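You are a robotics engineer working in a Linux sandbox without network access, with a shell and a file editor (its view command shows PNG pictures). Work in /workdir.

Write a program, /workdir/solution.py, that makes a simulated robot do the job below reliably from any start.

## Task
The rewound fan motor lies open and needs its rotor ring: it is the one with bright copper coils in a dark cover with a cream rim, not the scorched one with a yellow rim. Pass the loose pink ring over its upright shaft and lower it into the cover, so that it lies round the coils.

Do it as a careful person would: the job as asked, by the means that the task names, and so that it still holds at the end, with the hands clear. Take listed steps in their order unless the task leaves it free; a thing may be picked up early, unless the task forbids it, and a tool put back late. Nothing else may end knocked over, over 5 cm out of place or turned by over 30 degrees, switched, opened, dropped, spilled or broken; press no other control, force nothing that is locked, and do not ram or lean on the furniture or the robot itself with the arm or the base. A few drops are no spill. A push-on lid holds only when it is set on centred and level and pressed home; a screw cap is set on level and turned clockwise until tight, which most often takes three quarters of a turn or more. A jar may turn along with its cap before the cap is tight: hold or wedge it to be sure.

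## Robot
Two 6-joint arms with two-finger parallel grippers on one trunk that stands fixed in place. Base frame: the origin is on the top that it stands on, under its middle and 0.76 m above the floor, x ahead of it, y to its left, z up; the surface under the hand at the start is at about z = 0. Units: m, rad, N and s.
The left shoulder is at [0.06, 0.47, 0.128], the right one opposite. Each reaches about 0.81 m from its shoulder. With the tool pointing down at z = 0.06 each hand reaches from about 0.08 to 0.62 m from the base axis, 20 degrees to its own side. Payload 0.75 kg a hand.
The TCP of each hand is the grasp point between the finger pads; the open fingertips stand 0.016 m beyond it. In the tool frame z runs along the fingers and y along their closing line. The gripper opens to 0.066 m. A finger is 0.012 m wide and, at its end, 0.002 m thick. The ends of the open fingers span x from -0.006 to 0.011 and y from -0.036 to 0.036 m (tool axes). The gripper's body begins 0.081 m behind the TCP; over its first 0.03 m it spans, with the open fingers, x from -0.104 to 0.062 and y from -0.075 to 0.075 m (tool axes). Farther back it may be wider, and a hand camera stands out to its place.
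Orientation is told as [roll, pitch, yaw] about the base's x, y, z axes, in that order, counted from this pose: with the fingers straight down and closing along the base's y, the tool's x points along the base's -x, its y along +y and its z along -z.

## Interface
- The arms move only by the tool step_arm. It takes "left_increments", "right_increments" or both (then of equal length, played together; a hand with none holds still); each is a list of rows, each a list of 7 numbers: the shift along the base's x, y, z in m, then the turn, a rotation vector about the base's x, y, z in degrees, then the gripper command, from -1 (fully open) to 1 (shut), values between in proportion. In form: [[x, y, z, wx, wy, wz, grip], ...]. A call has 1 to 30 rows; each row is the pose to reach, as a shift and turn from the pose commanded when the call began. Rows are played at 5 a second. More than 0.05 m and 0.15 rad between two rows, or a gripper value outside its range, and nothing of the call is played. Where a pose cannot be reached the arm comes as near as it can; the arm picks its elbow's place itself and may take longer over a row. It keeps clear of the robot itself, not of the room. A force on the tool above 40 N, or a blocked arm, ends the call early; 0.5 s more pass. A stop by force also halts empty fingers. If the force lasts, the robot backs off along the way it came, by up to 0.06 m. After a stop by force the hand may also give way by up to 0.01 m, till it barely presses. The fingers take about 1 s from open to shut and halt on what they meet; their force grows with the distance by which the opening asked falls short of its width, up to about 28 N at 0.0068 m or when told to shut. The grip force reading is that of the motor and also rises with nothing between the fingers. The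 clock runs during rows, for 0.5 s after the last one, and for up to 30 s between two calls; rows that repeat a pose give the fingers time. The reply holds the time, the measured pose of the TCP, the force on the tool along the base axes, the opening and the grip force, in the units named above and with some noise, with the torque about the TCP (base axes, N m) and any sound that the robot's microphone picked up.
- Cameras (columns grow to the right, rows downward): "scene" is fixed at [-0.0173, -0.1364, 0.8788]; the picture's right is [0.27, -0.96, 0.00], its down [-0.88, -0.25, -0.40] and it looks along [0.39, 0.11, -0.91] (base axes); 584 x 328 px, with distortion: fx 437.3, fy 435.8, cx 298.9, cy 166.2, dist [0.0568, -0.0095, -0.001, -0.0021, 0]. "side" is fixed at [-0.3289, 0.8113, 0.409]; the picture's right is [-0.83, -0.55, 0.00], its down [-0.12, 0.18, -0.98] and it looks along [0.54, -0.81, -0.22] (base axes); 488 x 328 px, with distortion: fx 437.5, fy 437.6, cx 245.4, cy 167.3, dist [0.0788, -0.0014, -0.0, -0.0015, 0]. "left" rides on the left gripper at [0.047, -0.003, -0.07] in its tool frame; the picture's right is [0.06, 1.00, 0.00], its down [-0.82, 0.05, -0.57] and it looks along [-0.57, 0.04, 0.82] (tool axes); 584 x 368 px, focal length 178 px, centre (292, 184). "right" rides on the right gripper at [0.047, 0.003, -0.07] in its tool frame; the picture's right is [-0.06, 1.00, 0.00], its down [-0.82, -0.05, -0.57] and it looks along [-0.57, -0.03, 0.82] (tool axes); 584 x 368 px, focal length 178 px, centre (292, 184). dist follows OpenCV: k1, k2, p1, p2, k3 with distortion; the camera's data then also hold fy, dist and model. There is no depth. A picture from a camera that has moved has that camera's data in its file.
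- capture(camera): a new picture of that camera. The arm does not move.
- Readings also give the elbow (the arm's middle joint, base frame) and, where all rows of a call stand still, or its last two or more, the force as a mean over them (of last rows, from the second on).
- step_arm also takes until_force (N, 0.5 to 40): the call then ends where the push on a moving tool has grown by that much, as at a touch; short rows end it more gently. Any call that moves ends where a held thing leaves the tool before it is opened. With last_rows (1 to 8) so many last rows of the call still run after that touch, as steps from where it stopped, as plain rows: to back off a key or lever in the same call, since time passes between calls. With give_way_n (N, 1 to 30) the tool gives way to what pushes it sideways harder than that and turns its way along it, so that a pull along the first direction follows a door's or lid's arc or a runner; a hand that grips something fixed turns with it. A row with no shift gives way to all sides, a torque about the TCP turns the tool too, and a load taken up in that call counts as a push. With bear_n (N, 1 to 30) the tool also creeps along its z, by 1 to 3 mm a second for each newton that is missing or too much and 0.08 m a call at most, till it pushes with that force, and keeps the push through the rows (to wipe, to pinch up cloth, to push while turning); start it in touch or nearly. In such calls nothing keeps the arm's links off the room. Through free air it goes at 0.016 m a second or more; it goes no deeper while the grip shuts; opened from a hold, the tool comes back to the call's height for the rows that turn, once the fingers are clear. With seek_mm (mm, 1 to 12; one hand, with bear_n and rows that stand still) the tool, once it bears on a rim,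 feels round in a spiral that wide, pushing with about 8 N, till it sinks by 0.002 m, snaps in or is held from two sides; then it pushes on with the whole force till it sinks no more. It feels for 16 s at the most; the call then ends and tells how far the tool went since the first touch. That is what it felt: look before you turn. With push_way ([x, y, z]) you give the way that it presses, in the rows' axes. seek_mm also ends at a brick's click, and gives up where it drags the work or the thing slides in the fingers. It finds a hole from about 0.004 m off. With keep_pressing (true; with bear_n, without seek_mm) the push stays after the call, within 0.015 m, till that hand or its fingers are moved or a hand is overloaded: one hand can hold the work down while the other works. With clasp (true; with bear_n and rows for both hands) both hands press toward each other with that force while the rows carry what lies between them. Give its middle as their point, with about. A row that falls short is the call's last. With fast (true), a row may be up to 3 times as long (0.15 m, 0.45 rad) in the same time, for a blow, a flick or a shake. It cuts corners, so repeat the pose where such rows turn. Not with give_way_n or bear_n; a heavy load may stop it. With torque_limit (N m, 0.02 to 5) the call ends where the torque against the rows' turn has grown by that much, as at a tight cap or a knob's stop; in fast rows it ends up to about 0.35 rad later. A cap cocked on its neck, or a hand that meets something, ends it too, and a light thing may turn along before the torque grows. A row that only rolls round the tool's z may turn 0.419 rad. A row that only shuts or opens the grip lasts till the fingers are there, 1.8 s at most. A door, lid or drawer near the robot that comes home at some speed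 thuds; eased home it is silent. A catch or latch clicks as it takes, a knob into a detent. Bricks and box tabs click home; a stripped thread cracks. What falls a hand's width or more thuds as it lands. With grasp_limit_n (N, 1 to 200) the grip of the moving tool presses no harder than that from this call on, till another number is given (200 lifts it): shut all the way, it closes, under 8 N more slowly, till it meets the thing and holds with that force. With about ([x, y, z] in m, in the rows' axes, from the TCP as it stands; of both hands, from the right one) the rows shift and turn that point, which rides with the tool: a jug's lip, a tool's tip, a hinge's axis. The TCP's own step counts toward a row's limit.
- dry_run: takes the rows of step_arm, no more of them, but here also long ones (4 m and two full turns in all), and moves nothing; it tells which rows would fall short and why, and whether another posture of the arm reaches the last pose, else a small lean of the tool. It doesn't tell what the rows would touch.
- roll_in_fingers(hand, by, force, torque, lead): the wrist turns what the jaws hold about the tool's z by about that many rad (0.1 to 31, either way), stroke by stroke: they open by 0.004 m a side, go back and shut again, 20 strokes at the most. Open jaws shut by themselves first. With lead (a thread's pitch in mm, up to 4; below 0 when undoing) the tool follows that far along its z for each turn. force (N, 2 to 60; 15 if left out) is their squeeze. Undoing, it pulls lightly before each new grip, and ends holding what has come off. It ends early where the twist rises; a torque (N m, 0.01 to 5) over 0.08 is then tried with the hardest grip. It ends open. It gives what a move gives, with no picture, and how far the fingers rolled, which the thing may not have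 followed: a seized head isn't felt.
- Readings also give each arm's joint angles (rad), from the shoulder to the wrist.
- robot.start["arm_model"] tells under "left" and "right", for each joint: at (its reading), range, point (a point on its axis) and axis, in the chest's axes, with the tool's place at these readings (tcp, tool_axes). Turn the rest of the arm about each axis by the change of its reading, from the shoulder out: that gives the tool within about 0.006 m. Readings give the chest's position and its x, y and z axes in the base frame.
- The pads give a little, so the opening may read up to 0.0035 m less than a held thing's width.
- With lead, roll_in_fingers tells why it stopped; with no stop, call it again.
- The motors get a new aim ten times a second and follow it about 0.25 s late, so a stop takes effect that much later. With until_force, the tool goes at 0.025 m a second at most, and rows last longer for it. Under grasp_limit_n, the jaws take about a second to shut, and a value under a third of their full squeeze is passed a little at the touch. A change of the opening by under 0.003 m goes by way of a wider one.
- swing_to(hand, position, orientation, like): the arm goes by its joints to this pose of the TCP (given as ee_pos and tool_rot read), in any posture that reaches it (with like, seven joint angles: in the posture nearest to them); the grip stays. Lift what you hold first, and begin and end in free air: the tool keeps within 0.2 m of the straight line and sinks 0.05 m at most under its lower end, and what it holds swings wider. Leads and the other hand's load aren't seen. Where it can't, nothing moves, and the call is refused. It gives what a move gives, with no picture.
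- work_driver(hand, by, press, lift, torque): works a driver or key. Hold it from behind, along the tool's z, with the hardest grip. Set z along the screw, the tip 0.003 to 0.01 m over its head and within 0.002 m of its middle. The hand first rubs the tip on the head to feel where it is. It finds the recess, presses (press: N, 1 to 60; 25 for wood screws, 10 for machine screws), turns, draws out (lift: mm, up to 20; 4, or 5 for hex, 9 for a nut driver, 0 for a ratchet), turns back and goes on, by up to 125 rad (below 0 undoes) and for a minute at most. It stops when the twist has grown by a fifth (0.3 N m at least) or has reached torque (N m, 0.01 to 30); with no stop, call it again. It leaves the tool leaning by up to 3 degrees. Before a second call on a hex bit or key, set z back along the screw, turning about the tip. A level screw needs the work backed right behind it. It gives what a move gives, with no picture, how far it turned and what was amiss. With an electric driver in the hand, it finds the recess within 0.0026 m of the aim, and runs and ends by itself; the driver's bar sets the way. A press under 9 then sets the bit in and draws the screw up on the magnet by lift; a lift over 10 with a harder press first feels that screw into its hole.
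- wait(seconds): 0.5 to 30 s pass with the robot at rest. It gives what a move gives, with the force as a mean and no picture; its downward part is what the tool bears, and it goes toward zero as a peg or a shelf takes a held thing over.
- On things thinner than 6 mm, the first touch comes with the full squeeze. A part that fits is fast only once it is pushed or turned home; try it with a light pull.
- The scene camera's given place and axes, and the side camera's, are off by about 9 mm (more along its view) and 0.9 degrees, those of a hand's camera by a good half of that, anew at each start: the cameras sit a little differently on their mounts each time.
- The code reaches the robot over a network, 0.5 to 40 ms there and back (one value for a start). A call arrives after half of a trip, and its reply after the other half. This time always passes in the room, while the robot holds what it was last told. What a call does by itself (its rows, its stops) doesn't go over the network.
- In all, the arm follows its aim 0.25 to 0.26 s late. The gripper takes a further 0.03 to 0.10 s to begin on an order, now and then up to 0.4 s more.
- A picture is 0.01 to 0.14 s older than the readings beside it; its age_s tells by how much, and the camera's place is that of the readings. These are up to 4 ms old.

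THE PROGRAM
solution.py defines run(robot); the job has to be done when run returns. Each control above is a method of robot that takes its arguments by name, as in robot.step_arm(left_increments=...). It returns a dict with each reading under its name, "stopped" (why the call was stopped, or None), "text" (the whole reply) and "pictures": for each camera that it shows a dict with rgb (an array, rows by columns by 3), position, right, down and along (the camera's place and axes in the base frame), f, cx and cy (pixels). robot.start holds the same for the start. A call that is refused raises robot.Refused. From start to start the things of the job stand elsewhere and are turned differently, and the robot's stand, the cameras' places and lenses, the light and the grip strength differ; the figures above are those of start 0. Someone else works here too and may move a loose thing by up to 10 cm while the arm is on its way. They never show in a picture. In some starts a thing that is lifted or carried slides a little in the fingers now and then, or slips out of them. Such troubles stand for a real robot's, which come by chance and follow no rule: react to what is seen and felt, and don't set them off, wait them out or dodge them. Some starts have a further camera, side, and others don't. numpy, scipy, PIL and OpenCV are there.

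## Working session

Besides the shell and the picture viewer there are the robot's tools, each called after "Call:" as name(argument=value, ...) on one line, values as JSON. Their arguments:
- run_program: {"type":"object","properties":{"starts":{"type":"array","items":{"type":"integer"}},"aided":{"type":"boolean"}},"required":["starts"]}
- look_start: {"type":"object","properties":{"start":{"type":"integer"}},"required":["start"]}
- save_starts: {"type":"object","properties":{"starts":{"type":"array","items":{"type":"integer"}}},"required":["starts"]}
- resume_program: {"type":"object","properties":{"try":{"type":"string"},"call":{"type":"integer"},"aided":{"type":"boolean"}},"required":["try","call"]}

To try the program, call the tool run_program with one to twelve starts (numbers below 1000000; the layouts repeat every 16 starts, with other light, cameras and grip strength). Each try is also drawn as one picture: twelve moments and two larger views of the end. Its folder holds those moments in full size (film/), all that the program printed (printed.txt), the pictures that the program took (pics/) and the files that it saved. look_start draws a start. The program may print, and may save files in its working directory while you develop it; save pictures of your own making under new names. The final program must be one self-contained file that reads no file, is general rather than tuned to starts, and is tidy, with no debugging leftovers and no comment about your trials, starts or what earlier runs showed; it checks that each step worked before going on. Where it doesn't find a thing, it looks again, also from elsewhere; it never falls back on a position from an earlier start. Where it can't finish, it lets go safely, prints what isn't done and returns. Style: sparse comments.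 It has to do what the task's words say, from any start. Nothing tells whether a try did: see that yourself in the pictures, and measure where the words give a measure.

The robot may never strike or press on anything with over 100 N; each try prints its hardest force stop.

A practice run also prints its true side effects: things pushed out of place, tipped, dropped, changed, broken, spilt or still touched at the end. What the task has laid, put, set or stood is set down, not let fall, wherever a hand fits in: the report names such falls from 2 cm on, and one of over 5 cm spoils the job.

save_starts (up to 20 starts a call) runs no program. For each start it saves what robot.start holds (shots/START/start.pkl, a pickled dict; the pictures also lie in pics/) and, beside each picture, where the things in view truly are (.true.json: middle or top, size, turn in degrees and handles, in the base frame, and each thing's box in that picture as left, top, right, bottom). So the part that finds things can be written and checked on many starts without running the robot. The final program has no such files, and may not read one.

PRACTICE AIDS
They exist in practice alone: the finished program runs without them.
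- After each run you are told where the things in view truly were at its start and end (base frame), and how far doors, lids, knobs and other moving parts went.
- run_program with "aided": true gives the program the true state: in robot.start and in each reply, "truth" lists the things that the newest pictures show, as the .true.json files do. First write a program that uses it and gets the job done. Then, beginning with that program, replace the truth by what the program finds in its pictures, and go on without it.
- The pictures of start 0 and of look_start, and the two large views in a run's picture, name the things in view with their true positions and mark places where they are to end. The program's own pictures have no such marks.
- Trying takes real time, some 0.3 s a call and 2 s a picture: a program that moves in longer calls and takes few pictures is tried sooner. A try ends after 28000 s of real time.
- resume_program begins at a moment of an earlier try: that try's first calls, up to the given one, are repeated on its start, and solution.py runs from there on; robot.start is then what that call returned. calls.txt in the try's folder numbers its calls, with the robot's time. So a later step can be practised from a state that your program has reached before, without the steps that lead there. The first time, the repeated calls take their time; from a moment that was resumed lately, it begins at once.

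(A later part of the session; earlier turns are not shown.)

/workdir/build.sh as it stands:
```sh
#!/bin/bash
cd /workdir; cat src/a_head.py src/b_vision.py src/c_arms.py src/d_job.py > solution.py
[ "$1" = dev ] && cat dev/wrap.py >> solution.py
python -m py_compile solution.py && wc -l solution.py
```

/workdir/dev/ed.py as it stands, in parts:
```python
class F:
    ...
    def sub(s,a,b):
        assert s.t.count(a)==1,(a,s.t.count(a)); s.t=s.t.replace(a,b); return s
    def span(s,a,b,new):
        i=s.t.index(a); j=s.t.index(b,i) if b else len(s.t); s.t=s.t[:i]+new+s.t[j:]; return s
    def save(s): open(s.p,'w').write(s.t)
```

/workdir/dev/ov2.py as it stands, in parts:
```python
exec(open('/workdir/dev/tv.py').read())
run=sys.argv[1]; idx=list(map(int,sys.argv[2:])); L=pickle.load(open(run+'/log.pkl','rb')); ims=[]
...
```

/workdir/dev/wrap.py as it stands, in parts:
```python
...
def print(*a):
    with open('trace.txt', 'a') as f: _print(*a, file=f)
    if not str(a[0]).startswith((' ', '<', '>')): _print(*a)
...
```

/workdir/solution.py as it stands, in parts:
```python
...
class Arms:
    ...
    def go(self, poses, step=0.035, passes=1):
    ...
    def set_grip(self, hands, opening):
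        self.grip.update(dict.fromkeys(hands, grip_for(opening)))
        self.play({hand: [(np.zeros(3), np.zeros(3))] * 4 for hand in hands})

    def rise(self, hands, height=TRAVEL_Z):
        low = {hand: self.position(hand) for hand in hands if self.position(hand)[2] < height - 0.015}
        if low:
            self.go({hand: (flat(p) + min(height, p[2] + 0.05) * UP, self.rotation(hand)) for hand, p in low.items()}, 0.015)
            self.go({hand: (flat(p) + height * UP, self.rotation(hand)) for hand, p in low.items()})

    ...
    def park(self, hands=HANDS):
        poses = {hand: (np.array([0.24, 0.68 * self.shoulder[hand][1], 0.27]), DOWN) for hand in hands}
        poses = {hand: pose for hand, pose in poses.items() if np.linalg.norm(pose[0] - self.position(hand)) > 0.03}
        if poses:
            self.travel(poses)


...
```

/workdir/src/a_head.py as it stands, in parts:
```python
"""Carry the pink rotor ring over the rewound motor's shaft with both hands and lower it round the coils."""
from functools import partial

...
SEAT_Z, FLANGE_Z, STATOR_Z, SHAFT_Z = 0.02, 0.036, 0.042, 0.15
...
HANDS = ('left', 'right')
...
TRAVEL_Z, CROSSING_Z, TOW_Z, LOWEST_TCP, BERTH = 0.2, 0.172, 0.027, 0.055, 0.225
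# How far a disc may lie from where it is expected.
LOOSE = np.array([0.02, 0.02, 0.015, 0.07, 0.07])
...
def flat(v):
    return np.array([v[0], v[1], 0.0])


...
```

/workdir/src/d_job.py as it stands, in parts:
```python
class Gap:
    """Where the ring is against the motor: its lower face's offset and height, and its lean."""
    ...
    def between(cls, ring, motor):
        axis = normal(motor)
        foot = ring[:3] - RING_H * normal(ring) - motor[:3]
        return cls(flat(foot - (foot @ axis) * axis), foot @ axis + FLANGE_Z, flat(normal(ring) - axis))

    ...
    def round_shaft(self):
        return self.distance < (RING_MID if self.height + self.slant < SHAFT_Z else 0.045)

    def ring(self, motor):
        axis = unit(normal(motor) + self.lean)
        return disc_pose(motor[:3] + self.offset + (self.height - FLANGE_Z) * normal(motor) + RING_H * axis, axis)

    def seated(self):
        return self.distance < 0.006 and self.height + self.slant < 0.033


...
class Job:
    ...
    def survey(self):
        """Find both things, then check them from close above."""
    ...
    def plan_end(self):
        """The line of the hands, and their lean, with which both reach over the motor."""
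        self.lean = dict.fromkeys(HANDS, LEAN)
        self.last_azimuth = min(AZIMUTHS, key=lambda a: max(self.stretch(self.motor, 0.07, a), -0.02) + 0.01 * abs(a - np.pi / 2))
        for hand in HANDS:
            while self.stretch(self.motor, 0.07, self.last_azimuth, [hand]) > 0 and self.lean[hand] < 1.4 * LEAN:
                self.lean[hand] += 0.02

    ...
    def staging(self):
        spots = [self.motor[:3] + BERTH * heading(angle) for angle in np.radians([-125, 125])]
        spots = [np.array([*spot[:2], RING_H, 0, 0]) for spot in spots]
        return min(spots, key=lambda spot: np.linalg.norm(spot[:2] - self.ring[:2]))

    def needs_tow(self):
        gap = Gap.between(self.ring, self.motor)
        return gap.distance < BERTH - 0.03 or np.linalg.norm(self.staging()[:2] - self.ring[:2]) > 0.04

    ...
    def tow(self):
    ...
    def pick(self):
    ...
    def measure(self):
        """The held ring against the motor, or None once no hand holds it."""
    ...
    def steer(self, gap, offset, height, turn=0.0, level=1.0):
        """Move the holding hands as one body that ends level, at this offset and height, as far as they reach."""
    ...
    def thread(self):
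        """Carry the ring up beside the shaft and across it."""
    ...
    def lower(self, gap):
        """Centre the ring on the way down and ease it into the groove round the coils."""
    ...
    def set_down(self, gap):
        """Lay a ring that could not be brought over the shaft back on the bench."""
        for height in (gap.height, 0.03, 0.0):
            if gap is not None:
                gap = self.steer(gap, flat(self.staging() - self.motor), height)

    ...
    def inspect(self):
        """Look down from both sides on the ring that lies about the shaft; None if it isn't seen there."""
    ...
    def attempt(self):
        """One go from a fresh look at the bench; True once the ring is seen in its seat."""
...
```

```bash
cd /workdir; cat src/d_job.py
```

```text
class Gap:
    """Where the ring is against the motor: its lower face's offset and height, and its lean."""

    def __init__(self, offset, height, lean):
        self.offset, self.height, self.lean = offset, height, lean
        self.distance = np.linalg.norm(offset)
        self.slant = RING_MID * np.linalg.norm(lean)

    @classmethod
    def between(cls, ring, motor):
        axis = normal(motor)
        foot = ring[:3] - RING_H * normal(ring) - motor[:3]
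        return cls(flat(foot - (foot @ axis) * axis), foot @ axis + FLANGE_Z, flat(normal(ring) - axis))

    @classmethod
    def mean(cls, gaps, weights):
        return cls(*(np.average([getattr(gap, name) for gap in gaps], 0, weights)
                     for name in ('offset', 'height', 'lean')))

    def round_shaft(self):
        return self.distance < (RING_MID if self.height + self.slant < SHAFT_Z else 0.045)

    def ring(self, motor):
        axis = unit(normal(motor) + self.lean)
        return disc_pose(motor[:3] + self.offset + (self.height - FLANGE_Z) * normal(motor) + RING_H * axis, axis)

    def seated(self):
        return self.distance < 0.006 and self.height + self.slant < 0.033


class Tracker:
    """What one hand's camera knows of the ring and the motor; its errors are its own."""

    def __init__(self, arms, hand, ring, motor):
        self.arms, self.hand = arms, hand
        self.ring, self.motor = ring, motor
        self.motor_spread, self.seen_from = LOOSE, arms.position(hand)
        self.in_hand, self.motor_seen, self.height_error = None, False, 0.0

    def pose(self):
        return self.arms.position(self.hand), self.arms.rotation(self.hand)

    def take(self):
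        position, rotation = self.pose()
        self.in_hand = (self.ring[:3] - position) @ rotation, normal(self.ring) @ rotation

    def follow(self):
        position, rotation = self.pose()
        self.ring = disc_pose(position + rotation @ self.in_hand[0], rotation @ self.in_hand[1])

    def look(self, spread, guesses=()):
        """Fit both in a new picture; True if the ring was where it could be expected."""
        view = self.arms.view(self.hand)
        fit = max((locate_ring(view, guess, spread) for guess in (self.ring, *guesses)), key=lambda fit: fit.count)
        if is_ring(fit):
            self.ring = fit.pose
        moved = np.linalg.norm(self.pose()[0] - self.seen_from)
        allowed = np.minimum(self.motor_spread + np.array([0.003, 0.003, 0.001, 0.006, 0.006])
                             + moved * np.array([0.08, 0.08, 0.05, 0.15, 0.15]), LOOSE)
        motor = locate_motor(view, self.motor, allowed, self.ring)
        if not is_motor(motor) and self.pose()[0][2] > 0.12:
            elsewhere = find_motor(view, LOOSE)
            if elsewhere is not None:
                motor = locate_motor(view, elsewhere, LOOSE, self.ring)
        self.motor_seen = is_motor(motor)
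        if self.motor_seen:
            self.motor, self.seen_from = motor.pose, self.pose()[0]
            self.motor_spread = 2 * np.sqrt(np.diag(np.linalg.inv(motor.info)))
        return is_ring(fit)

    def gap(self):
        return Gap.between(self.ring, self.motor)


class Job:
    def __init__(self, robot):
        self.arms = Arms(robot)
        self.ring = self.motor = self.eyes = None
        self.azimuth = self.last_azimuth = np.pi / 2
        self.lean = dict.fromkeys(HANDS, LEAN)
        self.holders = []

    # Finding things

    def views(self):
        yield self.arms.view('scene'), np.array([0.012, 0.012, 0.003, 0.03, 0.03])
        for hand in HANDS:
            yield self.arms.view(hand), LOOSE
        for x, y in ((0.3, 0.12), (0.4, 0.3), (0.2, 0.55), (0.12, 0.2)):
            for hand, side in zip(HANDS, (1, -1)):
                self.arms.travel({hand: (np.array([x, side * y, 0.27]), DOWN)})
                yield self.arms.view(hand), LOOSE
                self.arms.park([hand])

    def note(self, ring, motor):
        self.ring, self.motor = ring, np.array([motor[0], motor[1], FLANGE_Z, 0, 0])
        self.eyes = {hand: Tracker(self.arms, hand, self.ring, self.motor) for hand in HANDS}

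    def survey(self):
        """Find both things, then check them from close above."""
        self.arms.park()
        ring = motor = None
        for view, spread in self.views():
            ring = find_ring(view, spread) if ring is None else ring
            motor = find_motor(view, spread) if motor is None else motor
            if ring is not None and motor is not None:
                break
        else:
            return False
        self.note(ring, motor)
        hand = self.nearest_hands()[0]
        way = flat(ring - motor)
        spot = flat(motor) + min(0.5, 0.1 / max(np.linalg.norm(way), 0.1)) * way + [0.04, 0, 0.23]
        self.arms.travel({hand: (spot, DOWN)})
        eye = self.eyes[hand]
        eye.look(LOOSE)
        if eye.motor_seen:
            self.note(eye.ring, eye.motor)
        return True

    def nearest_hands(self):
        return HANDS if self.ring[1] > self.motor[1] else HANDS[::-1]

    # Planning the grips

    def stretch(self, centre, height, azimuth, hands=HANDS):
        ring = np.array([centre[0], centre[1], height + RING_H, 0, 0])
        return max(self.arms.stretch(hand, grip_pose(hand, ring, azimuth, self.lean[hand], DEPTH)) for hand in hands)

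    def plan_end(self):
        """The line of the hands, and their lean, with which both reach over the motor."""
        self.lean = dict.fromkeys(HANDS, LEAN)
        self.last_azimuth = min(AZIMUTHS, key=lambda a: max(self.stretch(self.motor, 0.07, a), -0.02) + 0.01 * abs(a - np.pi / 2))
        for hand in HANDS:
            while self.stretch(self.motor, 0.07, self.last_azimuth, [hand]) > 0 and self.lean[hand] < 1.4 * LEAN:
                self.lean[hand] += 0.02

    def plan_grip(self, ring, hands):
        """The line along which these hands can take the ring clear of the shaft, or None."""
        costs = {}
        for azimuth in AZIMUTHS:
            poses = {hand: grip_pose(hand, ring, azimuth, self.lean[hand], DEPTH) for hand in hands}
            room = min(shaft_gap(pose, self.motor) for pose in poses.values())
            stretch = max(self.arms.stretch(hand, (p + 0.06 * UP, r)) for hand, (p, r) in poses.items())
            if room > 0.01 and stretch < 0.005:
                costs[azimuth] = 0.02 * abs(azimuth - self.last_azimuth) - min(room, 0.05) + max(stretch, -0.02)
        return min(costs, key=costs.get) if costs else None

    # Sliding the ring to where both hands reach it

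    def staging(self):
        spots = [self.motor[:3] + BERTH * heading(angle) for angle in np.radians([-125, 125])]
        spots = [np.array([*spot[:2], RING_H, 0, 0]) for spot in spots]
        return min(spots, key=lambda spot: np.linalg.norm(spot[:2] - self.ring[:2]))

    def needs_tow(self):
        gap = Gap.between(self.ring, self.motor)
        return gap.distance < BERTH - 0.03 or np.linalg.norm(self.staging()[:2] - self.ring[:2]) > 0.04

    def tow_path(self, ring):
        """Places of a fingertip inside the ring that draw it round the motor to the staging spot."""
        start, goal, axis = flat(ring), flat(self.staging()), flat(self.motor)
        line = np.linspace(start, goal, max(int(np.linalg.norm(goal - start) / 0.03), 1) + 1)[1:]
        line = [start] + [axis + max(np.linalg.norm(p - axis), BERTH - 0.01) * unit(p - axis) for p in line]
        if np.linalg.norm(start - axis) < BERTH - 0.04:
            line.insert(1, axis + (BERTH - 0.02) * unit(start - axis))
        ways = [unit(b - a) for a, b in zip(line, line[1:])]
        return [start + 0.035 * ways[0]] + [p + 0.064 * way for p, way in zip(line[1:], ways)]

    def tow(self):
        arms = self.arms
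        entry = self.tow_path(self.ring)[0]
        hand = self.nearest_hands()[0]
        yaws = [spin(yaw * UP) @ DOWN for yaw in np.radians([0, 30, -30, 60, -60])]
        rotation = max(yaws, key=lambda r: min(shaft_gap((entry + TOW_Z * UP, r), self.motor), 0.04))
        eye = self.eyes[hand]
        arms.grip[hand] = 1.0
        for height in (0.13, 0.075):
            if not arms.travel({hand: (entry + height * UP, rotation)}) or not eye.look(LOOSE):
                return False
            entry = self.tow_path(eye.ring)[0]
        path = self.tow_path(eye.ring)
        for point in (entry + 0.055 * UP, *(p + TOW_Z * UP for p in path)):
            if not arms.go({hand: (point, rotation)}, 0.012):
                return False
        arms.shift({hand: (0.025 * unit(flat(self.staging()) - path[-1]), np.zeros(3))}, 0.015)
        arms.rise([hand], 0.11)
        self.ring = self.staging()
        for eye in self.eyes.values():
            eye.ring = self.ring
        return True

    # Taking hold

    def astride(self, hands, above):
        poses = {}
        for hand in hands:
            eye = self.eyes[hand]
            position, rotation = grip_pose(hand, eye.ring, self.azimuth, self.lean[hand], DEPTH)
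            # On the bench the ring's height is known, which shows how far this camera errs.
            if not self.holders and eye.ring[2] < RING_H + 0.022 and tilt(eye.ring) < 8 and eye.gap().distance > 0.15:
                level = grip_pose(hand, np.array([0, 0, RING_H, 0, 0]), self.azimuth, self.lean[hand], DEPTH)[0]
                eye.height_error = position[2] - level[2]
            poses[hand] = position + (above - eye.height_error) * UP, rotation
        return poses

    def grasp(self, hands, heights):
        """Steer these hands astride the wall by their own cameras and shut them."""
        arms = self.arms
        arms.grip.update(dict.fromkeys(hands, grip_for(0.044)))
        for above, spread in zip(heights, (LOOSE, NEAR)):
            arms.travel(self.astride(hands, above))
            if not all([self.eyes[hand].look(spread) for hand in hands]):
                return False
        arms.go(self.astride(hands, heights[-1] - 0.005), 0.02)
        arms.go(self.astride(hands, 0.0), 0.01, passes=2)
        if not all([self.eyes[hand].look(NEAR) for hand in hands]):
            return False
        if any(np.linalg.norm(p - arms.position(hand)) > 0.012 for hand, (p, _) in self.astride(hands, 0.0).items()):
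            return False
        arms.set_grip(hands, 0.0)
        for hand in hands:
            self.eyes[hand].take()
        self.holders += [hand for hand in hands if arms.holds(hand)]
        return all(arms.holds(hand) for hand in hands)

    def pick(self):
        for hands in (HANDS, *([hand] for hand in self.nearest_hands())):
            azimuth = self.plan_grip(self.ring, hands)
            if azimuth is not None:
                self.azimuth = azimuth
                self.arms.park([hand for hand in HANDS if hand not in hands])
                return self.grasp(hands, (0.085, 0.04))
        return False

    def rejoin(self, gap, hand):
        """Bring a hand that lost the ring back to it, or else out of the way."""
        eye = self.eyes[hand]
        eye.ring = gap.ring(eye.motor)
        pose = self.astride([hand], 0.0)[hand]
        fits = self.arms.stretch(hand, (pose[0] + 0.03 * UP, pose[1])) < 0.01 and shaft_gap(pose, self.motor) > 0.005
        if fits and self.grasp([hand], (0.035,)):
            return True
        self.arms.set_grip([hand], 0.044)
        self.arms.rise([hand], self.arms.position(hand)[2] + 0.06)
        self.arms.park([hand])
        return False

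    # Moving the held ring

    def measure(self):
        """The held ring against the motor, or None once no hand holds it."""
        self.holders = [hand for hand in self.holders if self.arms.holds(hand)]
        gaps, weights = [], []
        for hand in self.holders:
            eye = self.eyes[hand]
            eye.follow()
            seen = eye.look(HELD) or eye.look(SWUNG)
            eye.take()
            gaps.append(eye.gap())
            weights.append((1.0 if seen else 0.02) * (1.0 if eye.motor_seen else 0.05))
        return Gap.mean(gaps, weights) if gaps else None

    def steer(self, gap, offset, height, turn=0.0, level=1.0):
        """Move the holding hands as one body that ends level, at this offset and height, as far as they reach."""
        arms = self.arms
        centre = np.mean([self.eyes[hand].ring[:3] for hand in self.holders], 0) - RING_H * UP
        righting = level * np.cross(gap.lean, UP)
        line = heading(self.azimuth)
        wrist = righting if len(self.holders) == 1 else (righting @ line) * line
        shift = offset - gap.offset + (height - gap.height) * UP

        def pose(hand, share):
            arm = spin(share * turn * UP) @ spin(share * righting) @ (arms.position(hand) - centre)
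            return centre + arm + share * shift, spin(share * turn * UP) @ spin(share * wrist) @ arms.rotation(hand)

        for hand in self.holders:
            shift = shift + arms.pull_in(hand, pose(hand, 1.0))
        sweep = max(np.linalg.norm(pose(hand, 1.0)[0] - arms.position(hand)) for hand in self.holders)
        count = int(np.clip(np.ceil(max(sweep / 0.01, abs(turn) / 0.06, np.linalg.norm(wrist) / 0.06)), 2, 30))
        paths = {hand: [(p - arms.position(hand), Rotation.from_matrix(r @ arms.rotation(hand).T).as_rotvec())
                        for p, r in (pose(hand, k / count) for k in range(1, count + 1))] for hand in self.holders}
        if arms.play(paths):
            self.azimuth += turn
        return self.measure()

    def move(self, gap, offset, height, turn=0.0, level=1.0):
        """Steer, and win back a hand from which the ring slipped on the way."""
        holding = list(self.holders)
        gap = self.steer(gap, offset, height, turn, level)
        lost = [hand for hand in holding if hand not in self.holders]
        if gap is not None and lost and gap.height > 0.05:
            self.arms.set_grip(lost, 0.044)
            self.rejoin(gap, lost[0])
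            gap = self.measure()
        return gap

    def thread(self):
        """Carry the ring up beside the shaft and across it."""
        gap = self.measure()
        for _ in range(10):
            if gap is None or gap.round_shaft():
                break
            way = unit(gap.offset)
            if gap.height - gap.slant > SHAFT_Z + 0.008:
                gap = self.move(gap, np.zeros(3), CROSSING_Z, self.last_azimuth - self.azimuth)
            elif gap.distance < 0.11:
                gap = self.move(gap, gap.offset, CROSSING_Z + 0.003)
            elif gap.height < 0.06:
                gap = self.move(gap, way * max(gap.distance - 0.02, 0.2), 0.09)
            else:
                gap = self.move(gap, way * 0.125, CROSSING_Z + 0.003, (self.last_azimuth - self.azimuth) / 2)
        return gap

    def lower(self, gap):
        """Centre the ring on the way down and ease it into the groove round the coils."""
        centre = np.zeros(3)
        if gap.height < 0.06:
            gap = self.move(gap, gap.offset, 0.07)
        for _ in range(12):
            if gap is None or gap.height < 0.046 or gap.height < 0.057 and gap.distance < 0.0012:
                break
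            floor = 0.054 if gap.distance < 0.008 else 0.07
            height = max(floor, 0.025 + 0.45 * gap.height) if gap.height > floor + 0.003 else gap.height - 0.0015
            gap = self.move(gap, centre, height)
        if gap is not None:
            room = np.mean([self.arms.position(hand)[2] for hand in self.holders]) - LOWEST_TCP
            gap = self.move(gap, centre, np.clip(gap.height - room, 0.024, 0.036))
        for _ in range(4):
            if gap is None or gap.height < STATOR_Z - 0.0025 or gap.distance < 0.0012:
                break
            gap = self.move(gap, centre, gap.height - 0.001, level=0.0)

    def set_down(self, gap):
        """Lay a ring that could not be brought over the shaft back on the bench."""
        for height in (gap.height, 0.03, 0.0):
            if gap is not None:
                gap = self.steer(gap, flat(self.staging() - self.motor), height)

    def release(self):
        if self.holders:
            self.arms.set_grip(self.holders, 0.02)
        self.holders = []
        self.arms.rise(HANDS, 0.14)

    def inspect(self):
        """Look down from both sides on the ring that lies about the shaft; None if it isn't seen there."""
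        above = np.array([self.motor[0], self.motor[1], 0.145, 0, 0])
        self.arms.travel({hand: grip_pose(hand, above, self.last_azimuth, self.lean[hand], DEPTH) for hand in HANDS})
        gaps = []
        for eye in self.eyes.values():
            guesses = [Gap(np.zeros(3), z, np.zeros(3)).ring(eye.motor) for z in (SEAT_Z, STATOR_Z)]
            if eye.look(LOOSE, guesses) and eye.motor_seen:
                gaps.append(eye.gap())
        return Gap.mean(gaps, None) if gaps else None

    def attempt(self):
        """One go from a fresh look at the bench; True once the ring is seen in its seat."""
        if not self.survey():
            return False
        self.plan_end()
        if Gap.between(self.ring, self.motor).round_shaft():
            gap = self.inspect()
            if gap is None or gap.seated():
                return gap is not None
            self.ring = gap.ring(self.motor)
        elif self.needs_tow() and not self.tow():
            return False
        gap = self.thread() if self.pick() else None
        lowered = gap is not None and gap.round_shaft()
        if lowered:
            self.lower(gap)
        elif gap is not None:
            self.set_down(gap)
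        self.release()
        gap = self.inspect() if lowered else None
        return gap is not None and gap.seated()


def run(robot):
    job = Job(robot)
    for _ in range(5):
        if job.attempt():
            print('The ring lies round the coils.')
            break
    job.arms.park()
```

```bash
cd /workdir; cat dev/wrap.py; echo ------; cat dev/scen.py; echo -----; cat dev/ed.py; echo ----; cat dev/sm.sh; ls runs 2>/dev/null | tail -30
```

```text
# ---- development wrapper
import pickle, traceback
np.set_printoptions(precision=1, suppress=True, linewidth=200)
LOG, TRUTH, FITS = [], {}, []
_print = print
def print(*a):
    with open('trace.txt', 'a') as f: _print(*a, file=f)
    if not str(a[0]).startswith((' ', '<', '>')): _print(*a)
class Spy:
    def __init__(s, robot):
        s.r = robot; s.start = robot.start; s.Refused = robot.Refused; s.n = 0; s.note('start', robot.start)
    def note(s, tag, rep):
        for t in rep.get('truth') or []: TRUTH[t['name']] = t
        LOG.append((tag, dict(rep)))
        if rep.get('stopped'): print('   #%d stop:' % s.n, rep['stopped'][:90])
        for k in rep:
            if 'out of reach' in k: print('   #%d' % s.n, k)
        return rep
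    def __getattr__(s, name):
        def call(**kw):
            s.n += 1
            return s.note(name, getattr(s.r, name)(**kw))
        return call
def truth():
    if 'old fan rotor ring' not in TRUTH: return ''
    r, m = TRUTH['old fan rotor ring'], TRUTH['rewound fan bottom cover']
    return 'T[%4d %4d %3d t%d]' % (*((np.array(r['centre']) - [*m['centre'][:2], 0.01225]) * 1e3).round(), r['tilt'])
def sg(g): return 'None' if g is None else '[%.1f %.1f %.1f l%.1f,%.1f]' % (*g.offset[:2] * 1e3, g.height * 1e3, *np.degrees(g.lean[:2]))
_lr, _lm = locate_ring, locate_motor
def locate_ring(*a, **k):
    f = _lr(*a, **k); FITS.append('r%.2f/%d' % (f.support, f.count)); return f
def locate_motor(*a, **k):
    f = _lm(*a, **k); FITS.append('m%.2f/%d' % (f.support, f.count)); return f
_look = Tracker.look
def look(s, *a, **k):
    del FITS[:]; ok = _look(s, *a, **k); n = s.arms.now; h = s.hand
    LOG[-1][1]['fit'] = (s.ring.copy(), s.motor.copy(), ok, s.motor_seen)
    print('  #%d %s %s %s %s z%.0f o%.1f F%s' % (s.arms.robot.n, h[0], truth(), sg(s.gap()), ' '.join(FITS), n[h + '_ee_pos'][2] * 1e3, n[h + '_opening'] * 1e3, np.round(n[h + '_ft_force']).astype(int)))
    return ok
Tracker.look = look
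def traced(name):
    f = getattr(Job, name)
    def g(s, *a, **k):
        print('>', name, '#%d' % s.arms.robot.n, 't%.0f' % s.arms.now['clock']); r = f(s, *a, **k)
        print('<', name, sg(r) if isinstance(r, Gap) else r, 'az%.0f/%.0f' % (np.degrees(s.azimuth), np.degrees(s.last_azimuth)), s.holders); return r
    setattr(Job, name, g)
for n_ in ('survey', 'tow', 'grasp', 'thread', 'lower', 'inspect', 'set_down', 'rejoin'):
    if hasattr(Job, n_): traced(n_)
_run = run
def run(robot):
    try: _run(Spy(robot))
    except Exception: print(traceback.format_exc()[-1500:])
    finally: pickle.dump(LOG, open('log.pkl', 'wb'))
------
import pickle,sys
# usage: scen.py start:hands:step[:norejoin] ...   (step = number of the carry move after which the hands open)
M={}
for a in sys.argv[1:]:
    s,*r=a.split(':'); S=pickle.load(open(f'/workdir/shots/{s}/start.pkl','rb'))
    M[tuple(round(float(x),3) for x in S['pictures']['scene']['position'])]=r
print('''
SCEN = %r
_steer = Job.steer; CNT = [0]
def steer(s, gap, offset, height, *a, **k):
    sc = SCEN.get(tuple(round(float(x), 3) for x in s.arms.robot.start['pictures']['scene']['position']))
    CNT[0] += 1
    if sc and sc[0] == 'off' and not getattr(s, 'did', 0) and height < 0.1 and gap.distance < 0.07:
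        offset = np.array([float(sc[1]), float(sc[2]), 0]) / 1e3
        gap = _steer(s, gap, offset, 0.075); gap = _steer(s, gap, offset, float(sc[3]) / 1e3); s.did = 1
        s.arms.set_grip(s.holders, 0.02); s.holders = []; print('> TEST put off'); return None
    if sc and sc[0] != 'off' and CNT[0] == int(sc[1]):
        m = s.measure
        def measure():
            s.measure = m; hands = [h for h in HANDS if h[0] in sc[0]]; print('> TEST drop', hands)
            s.arms.set_grip(hands, 0.03); s.arms.shift({h: (0.015 * UP, np.zeros(3)) for h in hands}, 0.01); s.arms.set_grip(hands, 0.0)
            if len(sc) > 2: s.arms.stretch0 = 1; s.rejoin = lambda g, h: (s.arms.rise([h], 0.26), s.arms.park([h]))
            return m()
        s.measure = measure
    return _steer(s, gap, offset, height, *a, **k)
Job.steer = steer
'''%M)
-----
class F:
    def __init__(s,p): s.p='/workdir/'+p; s.t=open(s.p).read()
    def sub(s,a,b):
        assert s.t.count(a)==1,(a,s.t.count(a)); s.t=s.t.replace(a,b); return s
    def span(s,a,b,new):
        i=s.t.index(a); j=s.t.index(b,i) if b else len(s.t); s.t=s.t[:i]+new+s.t[j:]; return s
    def save(s): open(s.p,'w').write(s.t)
----
#!/bin/bash
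# brief summary of runs
for d in "$@"; do echo "== $d"; grep -v '^  #' $d/trace.txt | grep -v '^> ' | cut -c1-110 | tr '\n' ';' | sed 's/\[.left., .right.\]/LR/g'; echo; done
010_start2
010_start3
010_start4
010_start5
010_start6
010_start7
011_start1
011_start6
012_start2
013_start9
014_start9
015_start2
016_start2
018_start2
019_start1
019_start5
019_start6
019_start8
020_start0
020_start10
020_start11
020_start12
020_start3
020_start4
020_start7
020_start9
021_start2
021_start3
021_start4
021_start7
```

View /workdir/start0/pics/000_scene.png

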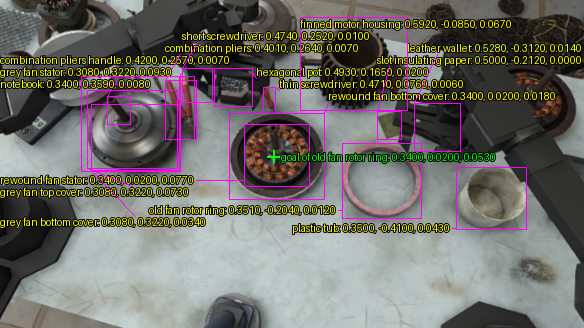

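```bash
cd /workdir; cat runs/021_start4/trace.txt | cut -c1-130; ls runs/021_start4; cat shots/0/pics/000_scene.true.json | head -c 2500
```

```text
> survey #0 t0
  #7 r T[ -72 -258   0 t0] [-64.7 -257.6 1.3 l-0.6,0.3] r0.83/208 m0.50/137 m0.90/246 m0.93/252 z230 o65.9 F[-15 -20 -13]
< survey True az90/90 []
> tow #7 t9
  #11 r T[ -72 -258   0 t0] [-61.0 -251.6 -8.0 l0.5,-1.2] r0.82/220 m0.74/107 z128 o0.1 F[-2 -1  5]
  #14 r T[ -17 -294   0 t0] [-61.0 -251.6 -8.0 l0.5,-1.2] r0.69/68 m0.36/42 z73 o0.1 F[2 2 6]
< tow False az90/90 []
> survey #14 t19
  #23 r T[ -17 -294   0 t0] [-9.1 -292.5 1.9 l-0.4,0.7] r0.82/289 m0.88/225 z230 o0.1 F[-16 -21 -12]
< survey True az90/90 []
> tow #23 t31
  #27 r T[ -17 -294   0 t0] [-3.8 -289.7 -1.0 l0.1,0.3] r0.84/220 m0.77/134 z134 o0.1 F[0 0 5]
  #29 r T[ -17 -294   0 t0] [-3.8 -288.2 -1.3 l-0.8,-0.0] r0.67/230 m0.85/57 z75 o0.1 F[2 0 6]
< tow True az90/90 []
> grasp #39 t51
  #45 l T[-137 -189   0 t0] [-135.5 -185.0 -2.8 l-1.0,0.8] r0.78/344 m0.00/0 z102 o44.3 F[ 1 -7  3]
  #46 r T[-137 -189   0 t0] [-125.7 -187.8 -4.8 l-1.1,0.1] r0.81/372 m0.33/13 z105 o44.2 F[-4 -6  1]
  #49 l T[-137 -189   0 t0] [-137.4 -185.5 -3.1 l-1.2,0.8] r0.75/403 m0.00/0 z62 o44.3 F[0 1 4]
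  #50 r T[-137 -189   0 t0] [-126.9 -187.1 -4.7 l-0.8,-0.1] r0.78/443 m0.00/0 z61 o44.2 F[1 2 6]
  #54 l T[-137 -189   0 t0] [-138.2 -185.9 -2.9 l-1.0,1.0] r0.70/351 m0.00/0 z26 o44.8 F[ 0 -7 15]
  #55 r T[-137 -189   0 t0] [-128.2 -185.4 -5.4 l-0.6,-0.6] r0.58/248 m0.00/0 z22 o44.2 F[ 1 -1  7]
< grasp True az105/90 ['left', 'right']
> thread #56 t72
  #57 l T[-137 -193   0 t0] [-138.0 -190.6 -2.5 l-1.0,0.9] r0.62/304 m0.00/0 z24 o14.2 F[0 4 6]
  #58 r T[-137 -193   0 t0] [-127.6 -190.7 -5.0 l-0.6,-0.5] r0.63/281 m0.00/0 z21 o14.4 F[-4 -1  6]
  #60 l T[-130 -179  71 t6] [-130.3 -176.3 66.7 l-1.6,6.8] r0.59/226 m0.00/0 z87 o11.2 F[  2 -12  -8]
  #61 r T[-130 -179  72 t6] [-120.3 -178.3 65.8 l-1.5,5.4] r0.72/341 m0.00/0 z99 o15.9 F[ -1  12 -16]
  #63 l T[ -73 -109 181 t4] [-74.7 -110.2 177.6 l0.1,4.6] r0.69/258 m0.91/90 z198 o11.1 F[  1  -5 -11]
  #64 r T[ -73 -109 181 t4] [-69.2 -111.2 177.7 l1.3,3.4] r0.67/316 m0.91/136 z208 o15.1 F[ -9 -10  -9]
> TEST drop ['right']
  #69 l T[  -8    0 191 t6] [-7.7 -2.2 190.1 l1.5,5.3] r0.60/228 m0.91/192 z206 o10.7 F[ 10 -14  -3]
  #70 r T[  -8    1 191 t6] [-8.8 -1.5 190.6 l1.0,5.7] r0.66/298 m0.92/166 z212 o15.2 F[-9 -9 -1]
< thread [-8.2 -1.9 190.3 l1.2,5.5] az90/90 ['left', 'right']
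> lower #70 t94
  #72 l T[  -1    3 121 t6] [-1.3 3.4 121.1 l3.5,-4.7] r0.62/314 m0.91/214 z151 o13.9 F[ 4 -9  0]
  #73 r T[  -1    3 120 t6] [-0.9 1.8 109.7 l-0.1,5.9] r0.24/108 m0.87/202 z131 o11.8 F[0 5 6]
  #74 r T[  -2    3 120 t6] [-2.7 4.9 120.0 l3.1,-4.3] r0.62/195 m0.87/200 z131 o11.8 F[0 5 6]
  #76 l T[   0    1  82 t4] [0.1 1.1 81.8 l0.4,-4.4] r0.54/275 m0.88/209 z112 o14.2 F[ 2 -5  3]
  #77 r T[   0    0  81 t4] [-0.6 1.9 80.9 l0.4,-4.0] r0.58/184 m0.76/171 z92 o11.7 F[0 6 4]
  #79 l T[   0    0  63 t2] [0.5 -0.5 61.9 l-0.3,-1.5] r0.57/289 m0.87/179 z90 o12.9 F[ 2 -7  6]
  #80 r T[   0    0  62 t2] [0.1 0.3 62.3 l-0.9,-1.5] r0.46/158 m0.77/162 z75 o12.6 F[1 8 2]
  #82 l T[  -1    0  54 t0] [-0.5 0.2 54.7 l-0.2,-0.8] r0.57/283 m0.88/138 z80 o12.6 F[ 1 -6  5]
  #83 r T[  -1    0  53 t0] [-0.8 0.8 53.3 l-0.4,-0.4] r0.53/191 m0.79/147 z69 o12.8 F[0 7 2]
  #85 l T[  -1    0  37 t2] [-1.2 -0.4 37.9 l0.0,0.9] r0.47/225 m0.81/34 z59 o12.1 F[ 1 -8  6]
  #86 r T[  -1   -1  36 t2] [-0.8 0.7 38.4 l0.1,-0.6] r0.28/117 m0.76/28 z54 o13.6 F[ 4 11 11]
  #87 r T[  -1   -1  36 t2] [-0.8 0.7 38.4 l0.1,-0.6] r0.32/118 m0.76/28 z54 o13.6 F[ 4 11 11]
< lower None az90/90 ['left', 'right']
> inspect #90 t127
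  #93 l T[  -1    0  20 t0] [-0.3 0.0 22.9 l-0.0,-0.5] r0.57/164 r0.60/174 r0.56/162 m0.89/117 z148 o19.9 F[ 8 -9  4]
  #94 r T[  -1    0  20 t0] [-0.5 -1.1 22.3 l-0.8,0.4] r0.56/205 r0.57/206 r0.34/143 m0.89/112 z144 o20.1 F[13 16  2]
< inspect [-0.4 -0.5 22.6 l-0.4,-0.0] az90/90 []
The ring lies round the coils.
calls.txt
film
film.png
log.pkl
pics
printed.txt
solution.py
trace.txt
{"time_s": 0.0, "things": [{"name": "old fan rotor ring", "centre": [0.351, -0.204, 0.012], "size": [0.162, 0.162, 0.025], "yaw": 89.0, "tilt": 0, "foot_top_z": [0.0, 0.025], "box": [342, 143, 421, 218]}, {"name": "rewound fan bottom cover", "centre": [0.34, 0.02, 0.018], "size": [0.2, 0.2, 0.036], "yaw": 90.0, "tilt": 0, "foot_top_z": [0.0, 0.036], "box": [229, 113, 324, 199]}, {"name": "rewound fan stator", "centre": [0.34, 0.02, 0.077], "size": [0.135, 0.135, 0.145], "yaw": 90.0, "tilt": 0, "foot_top_z": [0.005, 0.15], "box": [244, 124, 309, 186]}, {"name": "plastic tub", "centre": [0.35, -0.41, 0.043], "size": [0.108, 0.105, 0.087], "yaw": 90.0, "tilt": 0, "foot_top_z": [0.0, 0.087], "box": [456, 167, 526, 229]}, {"name": "thin screwdriver", "centre": [0.471, 0.076, 0.006], "size": [0.153, 0.013, 0.013], "yaw": -143.0, "tilt": 0, "foot_top_z": [0.0, 0.013], "box": [263, 87, 275, 113]}, {"name": "hexagonal pot", "centre": [0.493, 0.165, 0.02], "size": [0.108, 0.094, 0.04], "yaw": 96.0, "tilt": 0, "foot_top_z": [0.0, 0.04], "box": [214, 68, 252, 106]}, {"name": "slot insulating paper", "centre": [0.5, -0.212, 0.0], "corners": [[0.454, -0.197, 0.0], [0.495, -0.26, 0.0], [0.546, -0.227, 0.0], [0.505, -0.164, 0.0]], "top_z": 0.001, "box": [377, 111, 401, 139]}, {"name": "grey fan top cover", "centre": [0.308, 0.322, 0.073], "size": [0.18, 0.18, 0.043], "yaw": 130.0, "tilt": 0, "foot_top_z": [0.052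, 0.095], "box": [87, 90, 177, 168]}, {"name": "combination pliers handle", "centre": [0.42, 0.257, 0.007], "moves": "turns", "axis": [0.0, 0.0, -1.0], "pivot": [0.374, 0.236, 0.006], "now": 0.0, "shut_open": [0.0, 32.0], "box": [179, 76, 194, 139]}, {"name": "leather wallet", "centre": [0.528, -0.312, 0.014], "size": [0.097, 0.112, 0.029], "yaw": 76.0, "tilt": 0, "foot_top_z": [0.0, 0.029], "box": [414, 103, 460, 151]}, {"name": "combination pliers", "centre": [0.401, 0.264, 0.007], "size": [0.16, 0.036, 0.017], "yaw": -144.0, "tilt": 0, "foot_top_z": [-0.001, 0.015], "box": [165, 80, 196, 139]}, {"name": "grey fan stator", "centre": [0.308, 0.322, 0.093], "size": [0.124, 0.124, 0.145], "yaw": 130.0, "tilt": 0, "foot_top_z": [0.021, 0.166], "box": [107, 96, 130, 124]}, {"name": "grey fan bottom cover", "centre": [0.308, 0.322, 0.034], "size": [0.184, 0.184, 0.036], "yaw": 130.0, "tilt": 0, "foot_top_z": [0.016, 0.052], "box": [91, 104, 179, 170]}, {"name": "short screwdriver", "centre": [0.474, 0.252, 0.01], "size": [0.123, 0.02, 0.02], "yaw": -128.0, "tilt": 0, "
```

```bash
cd /workdir; export OMP_NUM_THREADS=1; cp -r src dev/src_bak1; cat > /tmp/e.py <<'EOF'
import sys; sys.path.insert(0,'/workdir/dev')
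from ed import F
f=F('src/d_job.py')
f.span("    def set_down(self, gap):","    def inspect(self):",'''    def set_down(self, gap):
        """Lay a ring that could not be brought over the shaft back on the bench."""
        spot = flat(self.staging() - self.motor)
        for offset, height in ((gap.offset, CROSSING_Z), (spot, CROSSING_Z), (spot, 0.03), (spot, 0.0)):
            if gap is not None:
                gap = self.steer(gap, offset, height)

    def put(self, gap):
        """Put the held ring into the cover if it is over the shaft, else on the bench, and let go."""
        in_sight = any(self.eyes[hand].motor_seen for hand in self.holders)
        threaded = gap is not None and gap.round_shaft() and (in_sight or gap.height < SHAFT_Z)
        if threaded:
            self.lower(gap)
        elif gap is not None:
            self.set_down(gap)
        if self.holders:
            self.arms.set_grip(self.holders, 0.02)
        self.holders = []
        self.arms.rise(HANDS, 0.14)
        return threaded

''')
f.span("    def attempt(self):",None,'''    def attempt(self):
        """One go from a fresh look at the bench; returns what went wrong, or None once the ring is seen seated."""
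        if not self.survey():
            return 'the ring or the rewound motor was not found'
        self.plan_end()
        if Gap.between(self.ring, self.motor).round_shaft():
            gap = self.inspect()
            if gap is None:
                return 'the ring on the motor could not be made out'
            if gap.seated():
                return None
            self.ring = gap.ring(self.motor)
        elif self.needs_tow() and not self.tow():
            return 'the ring could not be slid within reach of both hands'
        picked = self.pick()
        if not self.put(self.thread() if picked else None):
            return 'the ring was not brought over the shaft' if picked else 'the ring could not be grasped'
        gap = self.inspect()
        return None if gap is not None and gap.seated() else 'the ring is over the shaft but not seen down in the cover'


def run(robot):
    job = Job(robot)
    for _ in range(ATTEMPTS):
        try:
            trouble = job.attempt()
        except robot.Refused as refusal:
            trouble = f'a move was refused ({refusal})'
            with suppress(robot.Refused):
                job.put(job.measure())
        if trouble is None:
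            break
    with suppress(robot.Refused):
        job.arms.park()
    print('Done: the ring lies in the cover, round the coils.' if trouble is None else f'Not done: {trouble}.')
''')
f.save()
f=F('src/a_head.py')
f.sub("from functools import partial","from contextlib import suppress\nfrom functools import partial")
f.sub("# How far a disc may lie","ATTEMPTS = 8\n# How far a disc may lie")
f.save()
f=F('dev/wrap.py')
f.sub("'set_down', 'rejoin')","'set_down', 'rejoin', 'attempt')")
f.save()
EOF
python /tmp/e.py; ./build.sh dev; python dev/scen.py 2:lr:1 3:lr:2 4:lr:3 7:lr:4 >> solution.py; python -m py_compile solution.py
```

```text
905 solution.py
```

Call:
run_program(starts=[2,3,4,7], aided=true)

```text
start 2: the program ran to its end; ended at 156 s after 109 calls; force stops 0; side effects: none; picture: runs/022_start2/film.png
truly, at the start (base frame, m): old fan rotor ring middle [0.296, -0.187, 0.012], turned 80.0 degrees; rewound fan bottom cover middle [0.29, 0.02, 0.018], turned 90.0 degrees; rewound fan stator middle [0.29, 0.02, 0.077], turned 90.0 degrees; slot insulating paper middle [0.45, -0.212, 0.0]; leather wallet middle [0.478, -0.312, 0.014], turned 76.0 degrees; hexagonal pot middle [0.443, 0.165, 0.02], turned 96.0 degrees; thin screwdriver middle [0.421, 0.076, 0.006], turned -143.0 degrees; plastic tub middle [0.3, -0.41, 0.043], turned 90.0 degrees; combination pliers handle middle [0.37, 0.257, 0.007], turned to 0.0 degrees (shut 0.0, open 32.0); finned motor housing middle [0.542, -0.085, 0.067], turned 90.0 degrees; combination pliers middle [0.351, 0.264, 0.007], turned -144.0 degrees; grey fan top cover middle [0.258, 0.322, 0.073], turned 130.0 degrees; grey fan stator middle [0.258, 0.322, 0.093], turned 130.0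 degrees; short screwdriver middle [0.424, 0.252, 0.01], turned -128.0 degrees; grey fan bottom cover middle [0.258, 0.322, 0.034], turned 130.0 degrees; old fan top cover middle [0.603, 0.168, 0.057], turned 90.0 degrees
truly, at the end (base frame, m): old fan rotor ring middle [0.291, 0.02, 0.032], turned 55.0 degrees; rewound fan bottom cover middle [0.29, 0.02, 0.018], turned 90.0 degrees; grey fan top cover middle [0.258, 0.322, 0.073], turned 130.0 degrees; grey fan stator middle [0.258, 0.322, 0.093], turned 130.0 degrees; grey fan bottom cover middle [0.258, 0.322, 0.034], turned 130.0 degrees; plastic tub middle [0.3, -0.41, 0.043], turned 90.0 degrees; notebook middle [0.29, 0.359, 0.008], turned 50.0 degrees; combination pliers middle [0.351, 0.264, 0.007], turned -144.0 degrees; combination pliers handle middle [0.37, 0.257, 0.007], turned to 0.0 degrees (shut 0.0, open 32.0); steel scale pan middle [0.36, 0.496, 0.056], turned 90.0 degrees; pin punch middle [0.41, 0.35, 0.004], turned -137.0 degrees; wire scale middle [0.294, 0.525, 0.017], turned 70.0 degrees; short screwdriver middle [0.424, 0.252, 0.01], turned -128.0 degrees; old capacitor middle [0.428, 0.44, 0.01], turned 62.0 degrees; tare key middle [0.204, 0.558, 0.021], slid to -0.0 (shut 0.0, open 0.002); leather wallet middle [0.478, -0.312, 0.014], turned 76.0 degrees
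truly, parts that move: combination pliers handle turns from 0 (shut) to 32 (open) degrees: 0 at the start, 0 to 0 on the way, 0 at the end; tare key slides from 0 (shut) to 2 (open) mm: -0 at the start, -0 to -0 on the way, -0 at the end
Done: the ring lies in the cover, round the coils.

start 3: the program ran to its end; ended at 177 s after 123 calls; force stops 0; side effects: none; picture: runs/022_start3/film.png
truly, at the start (base frame, m): old fan rotor ring middle [0.225, -0.119, 0.012], turned 81.0 degrees; rewound fan bottom cover middle [0.34, 0.12, 0.018], turned 90.0 degrees; rewound fan stator middle [0.34, 0.12, 0.077], turned 90.0 degrees; slot insulating paper middle [0.5, -0.112, 0.0]; finned motor housing middle [0.592, 0.015, 0.067], turned 90.0 degrees; plastic tub middle [0.35, -0.31, 0.043], turned 90.0 degrees; leather wallet middle [0.528, -0.212, 0.014], turned 76.0 degrees; grey fan top cover middle [0.308, 0.422, 0.073], turned 130.0 degrees; thin screwdriver middle [0.471, 0.176, 0.006], turned -143.0 degrees; hexagonal pot middle [0.493, 0.265, 0.02], turned 96.0 degrees; grey fan stator middle [0.308, 0.422, 0.093], turned 130.0 degrees; combination pliers handle middle [0.419, 0.358, 0.007], turned to 0.0 degrees (shut 0.0, open 32.0); grey fan bottom cover middle [0.308, 0.422, 0.034], turned 130.0 degrees; combination pliers middle [0.401, 0.364, 0.007], turned -144.0 degrees; short screwdriver middle [0.474, 0.352, 0.01], turned -128.0 degrees; notebook middle [0.34, 0.459, 0.008], turned 50.0 degrees
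truly, at the end (base frame, m): old fan rotor ring middle [0.34, 0.122, 0.032], turned 53.0 degrees; rewound fan bottom cover middle [0.34, 0.121, 0.018], turned 90.0 degrees; grey fan top cover middle [0.308, 0.422, 0.073], turned 130.0 degrees; plastic tub middle [0.35, -0.31, 0.043], turned 90.0 degrees; grey fan bottom cover middle [0.308, 0.422, 0.034], turned 130.0 degrees; notebook middle [0.34, 0.459, 0.008], turned 50.0 degrees; combination pliers middle [0.401, 0.364, 0.007], turned -144.0 degrees; rewound fan stator middle [0.34, 0.121, 0.078], turned 90.0 degrees; combination pliers handle middle [0.419, 0.358, 0.007], turned to 0.0 degrees (shut 0.0, open 32.0); hexagonal pot middle [0.493, 0.265, 0.02], turned 96.0 degrees; short screwdriver middle [0.474, 0.352, 0.01], turned -128.0 degrees; pin punch middle [0.46, 0.45, 0.004], turned -137.0 degrees; thin screwdriver middle [0.471, 0.176, 0.006], turned -143.0 degrees; parts tray middle [0.43, -0.55, 0.013], turned 90.0 degrees; steel scale pan middle [0.41, 0.596, 0.056], turned 90.0 degrees; leather wallet middle [0.528, -0.212, 0.014], turned 76.0 degrees
truly, parts that move: combination pliers handle turns from 0 (shut) to 32 (open) degrees: 0 at the start, 0 to 0 on the way, 0 at the end
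Done: the ring lies in the cover, round the coils.

start 4: the program ran to its end; ended at 106 s after 69 calls; force stops 0; side effects: fan rotor was dropped, not set down; old fan rotor ring was let fall 16 cm into its place; picture: runs/022_start4/film.png
truly, at the start (base frame, m): old fan rotor ring middle [0.268, -0.238, 0.012], turned -165.0 degrees; rewound fan bottom cover middle [0.34, 0.02, 0.018], turned 90.0 degrees; rewound fan stator middle [0.34, 0.02, 0.077], turned 90.0 degrees; hexagonal pot middle [0.493, 0.165, 0.02], turned 96.0 degrees; thin screwdriver middle [0.471, 0.076, 0.006], turned -143.0 degrees; grey fan top cover middle [0.308, 0.322, 0.073], turned 130.0 degrees; combination pliers handle middle [0.419, 0.258, 0.007], turned to 0.0 degrees (shut 0.0, open 32.0); grey fan stator middle [0.308, 0.322, 0.093], turned 130.0 degrees; combination pliers middle [0.401, 0.264, 0.007], turned -144.0 degrees; grey fan bottom cover middle [0.308, 0.322, 0.034], turned 130.0 degrees; short screwdriver middle [0.474, 0.252, 0.01], turned -128.0 degrees; plastic tub middle [0.35, -0.41, 0.043], turned 90.0 degrees; slot insulating paper middle [0.5, -0.212, 0.0]; notebook middle [0.34, 0.359, 0.008], turned 50.0 degrees; finned motor housing middle [0.592, -0.085, 0.067], turned 90.0 degrees; pin punch middle [0.46, 0.35, 0.004], turned -137.0 degrees
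truly, at the end (base frame, m): old fan rotor ring middle [0.339, 0.021, 0.032], turned 174.0 degrees; rewound fan bottom cover middle [0.34, 0.022, 0.018], turned 92.0 degrees; grey fan top cover middle [0.308, 0.322, 0.073], turned 130.0 degrees; grey fan stator middle [0.308, 0.322, 0.093], turned 130.0 degrees; grey fan bottom cover middle [0.308, 0.322, 0.034], turned 130.0 degrees; plastic tub middle [0.35, -0.41, 0.043], turned 90.0 degrees; notebook middle [0.34, 0.359, 0.008], turned 50.0 degrees; combination pliers middle [0.401, 0.264, 0.007], turned -144.0 degrees; combination pliers handle middle [0.419, 0.258, 0.007], turned to 0.0 degrees (shut 0.0, open 32.0); steel scale pan middle [0.41, 0.496, 0.056], turned 90.0 degrees; wire scale middle [0.343, 0.525, 0.017], turned 70.0 degrees; pin punch middle [0.46, 0.35, 0.004], turned -137.0 degrees; short screwdriver middle [0.474, 0.252, 0.01], turned -128.0 degrees; old capacitor middle [0.478, 0.44, 0.01], turned 62.0 degrees; leather wallet middle [0.528, -0.312, 0.014], turned 76.0 degrees; hexagonal pot middle [0.493, 0.165, 0.02], turned 96.0 degrees
truly, parts that move: combination pliers handle turns from 0 (shut) to 32 (open) degrees: 0 at the start, 0 to 0 on the way, 0 at the end; tare key slides from 0 (shut) to 2 (open) mm: -0 at the start, -0 to -0 on the way, -0 at the end
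Done: the ring lies in the cover, round the coils.

start 7: the program ran to its end; ended at 173 s after 110 calls; force stops 0; side effects: fan rotor was dropped, not set down; old fan rotor ring was let fall 8 cm into its place; picture: runs/022_start7/film.png
truly, at the start (base frame, m): old fan rotor ring middle [0.281, -0.229, 0.012], turned -118.0 degrees; rewound fan bottom cover middle [0.34, 0.02, 0.018], turned 90.0 degrees; rewound fan stator middle [0.34, 0.02, 0.077], turned 90.0 degrees; thin screwdriver middle [0.471, 0.076, 0.006], turned -143.0 degrees; hexagonal pot middle [0.493, 0.165, 0.02], turned 96.0 degrees; combination pliers handle middle [0.419, 0.258, 0.007], turned to 0.0 degrees (shut 0.0, open 32.0); grey fan top cover middle [0.308, 0.322, 0.073], turned 130.0 degrees; combination pliers middle [0.401, 0.264, 0.007], turned -144.0 degrees; grey fan stator middle [0.308, 0.322, 0.093], turned 130.0 degrees; grey fan bottom cover middle [0.308, 0.322, 0.034], turned 130.0 degrees; short screwdriver middle [0.474, 0.252, 0.01], turned -128.0 degrees; finned motor housing middle [0.592, -0.085, 0.067], turned 90.0 degrees; plastic tub middle [0.35, -0.41, 0.043], turned 90.0 degrees; slot insulating paper middle [0.5, -0.212, 0.0]; notebook middle [0.34, 0.359, 0.008], turned 50.0 degrees; old fan top cover middle [0.653, 0.168, 0.057], turned 90.0 degrees
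truly, at the end (base frame, m): old fan rotor ring middle [0.341, 0.018, 0.032], turned -143.0 degrees; rewound fan bottom cover middle [0.341, 0.02, 0.018], turned 89.0 degrees; grey fan top cover middle [0.308, 0.322, 0.073], turned 130.0 degrees; grey fan stator middle [0.308, 0.322, 0.093], turned 130.0 degrees; grey fan bottom cover middle [0.308, 0.322, 0.034], turned 130.0 degrees; plastic tub middle [0.35, -0.41, 0.043], turned 90.0 degrees; notebook middle [0.34, 0.359, 0.008], turned 50.0 degrees; combination pliers middle [0.401, 0.264, 0.007], turned -144.0 degrees; combination pliers handle middle [0.419, 0.258, 0.007], turned to 0.0 degrees (shut 0.0, open 32.0); steel scale pan middle [0.41, 0.496, 0.056], turned 90.0 degrees; wire scale middle [0.343, 0.525, 0.017], turned 70.0 degrees; tare key middle [0.254, 0.558, 0.021], slid to -0.0 (shut 0.0, open 0.002); pin punch middle [0.46, 0.35, 0.004], turned -137.0 degrees; short screwdriver middle [0.474, 0.252, 0.01], turned -128.0 degrees; old capacitor middle [0.478, 0.44, 0.01], turned 62.0 degrees; leather wallet middle [0.528, -0.312, 0.014], turned 76.0 degrees
truly, parts that move: combination pliers handle turns from 0 (shut) to 32 (open) degrees: 0 at the start, 0 to 0 on the way, 0 at the end; tare key slides from 0 (shut) to 2 (open) mm: -0 at the start, -0 to -0 on the way, -0 at the end
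Done: the ring lies in the cover, round the coils.
```

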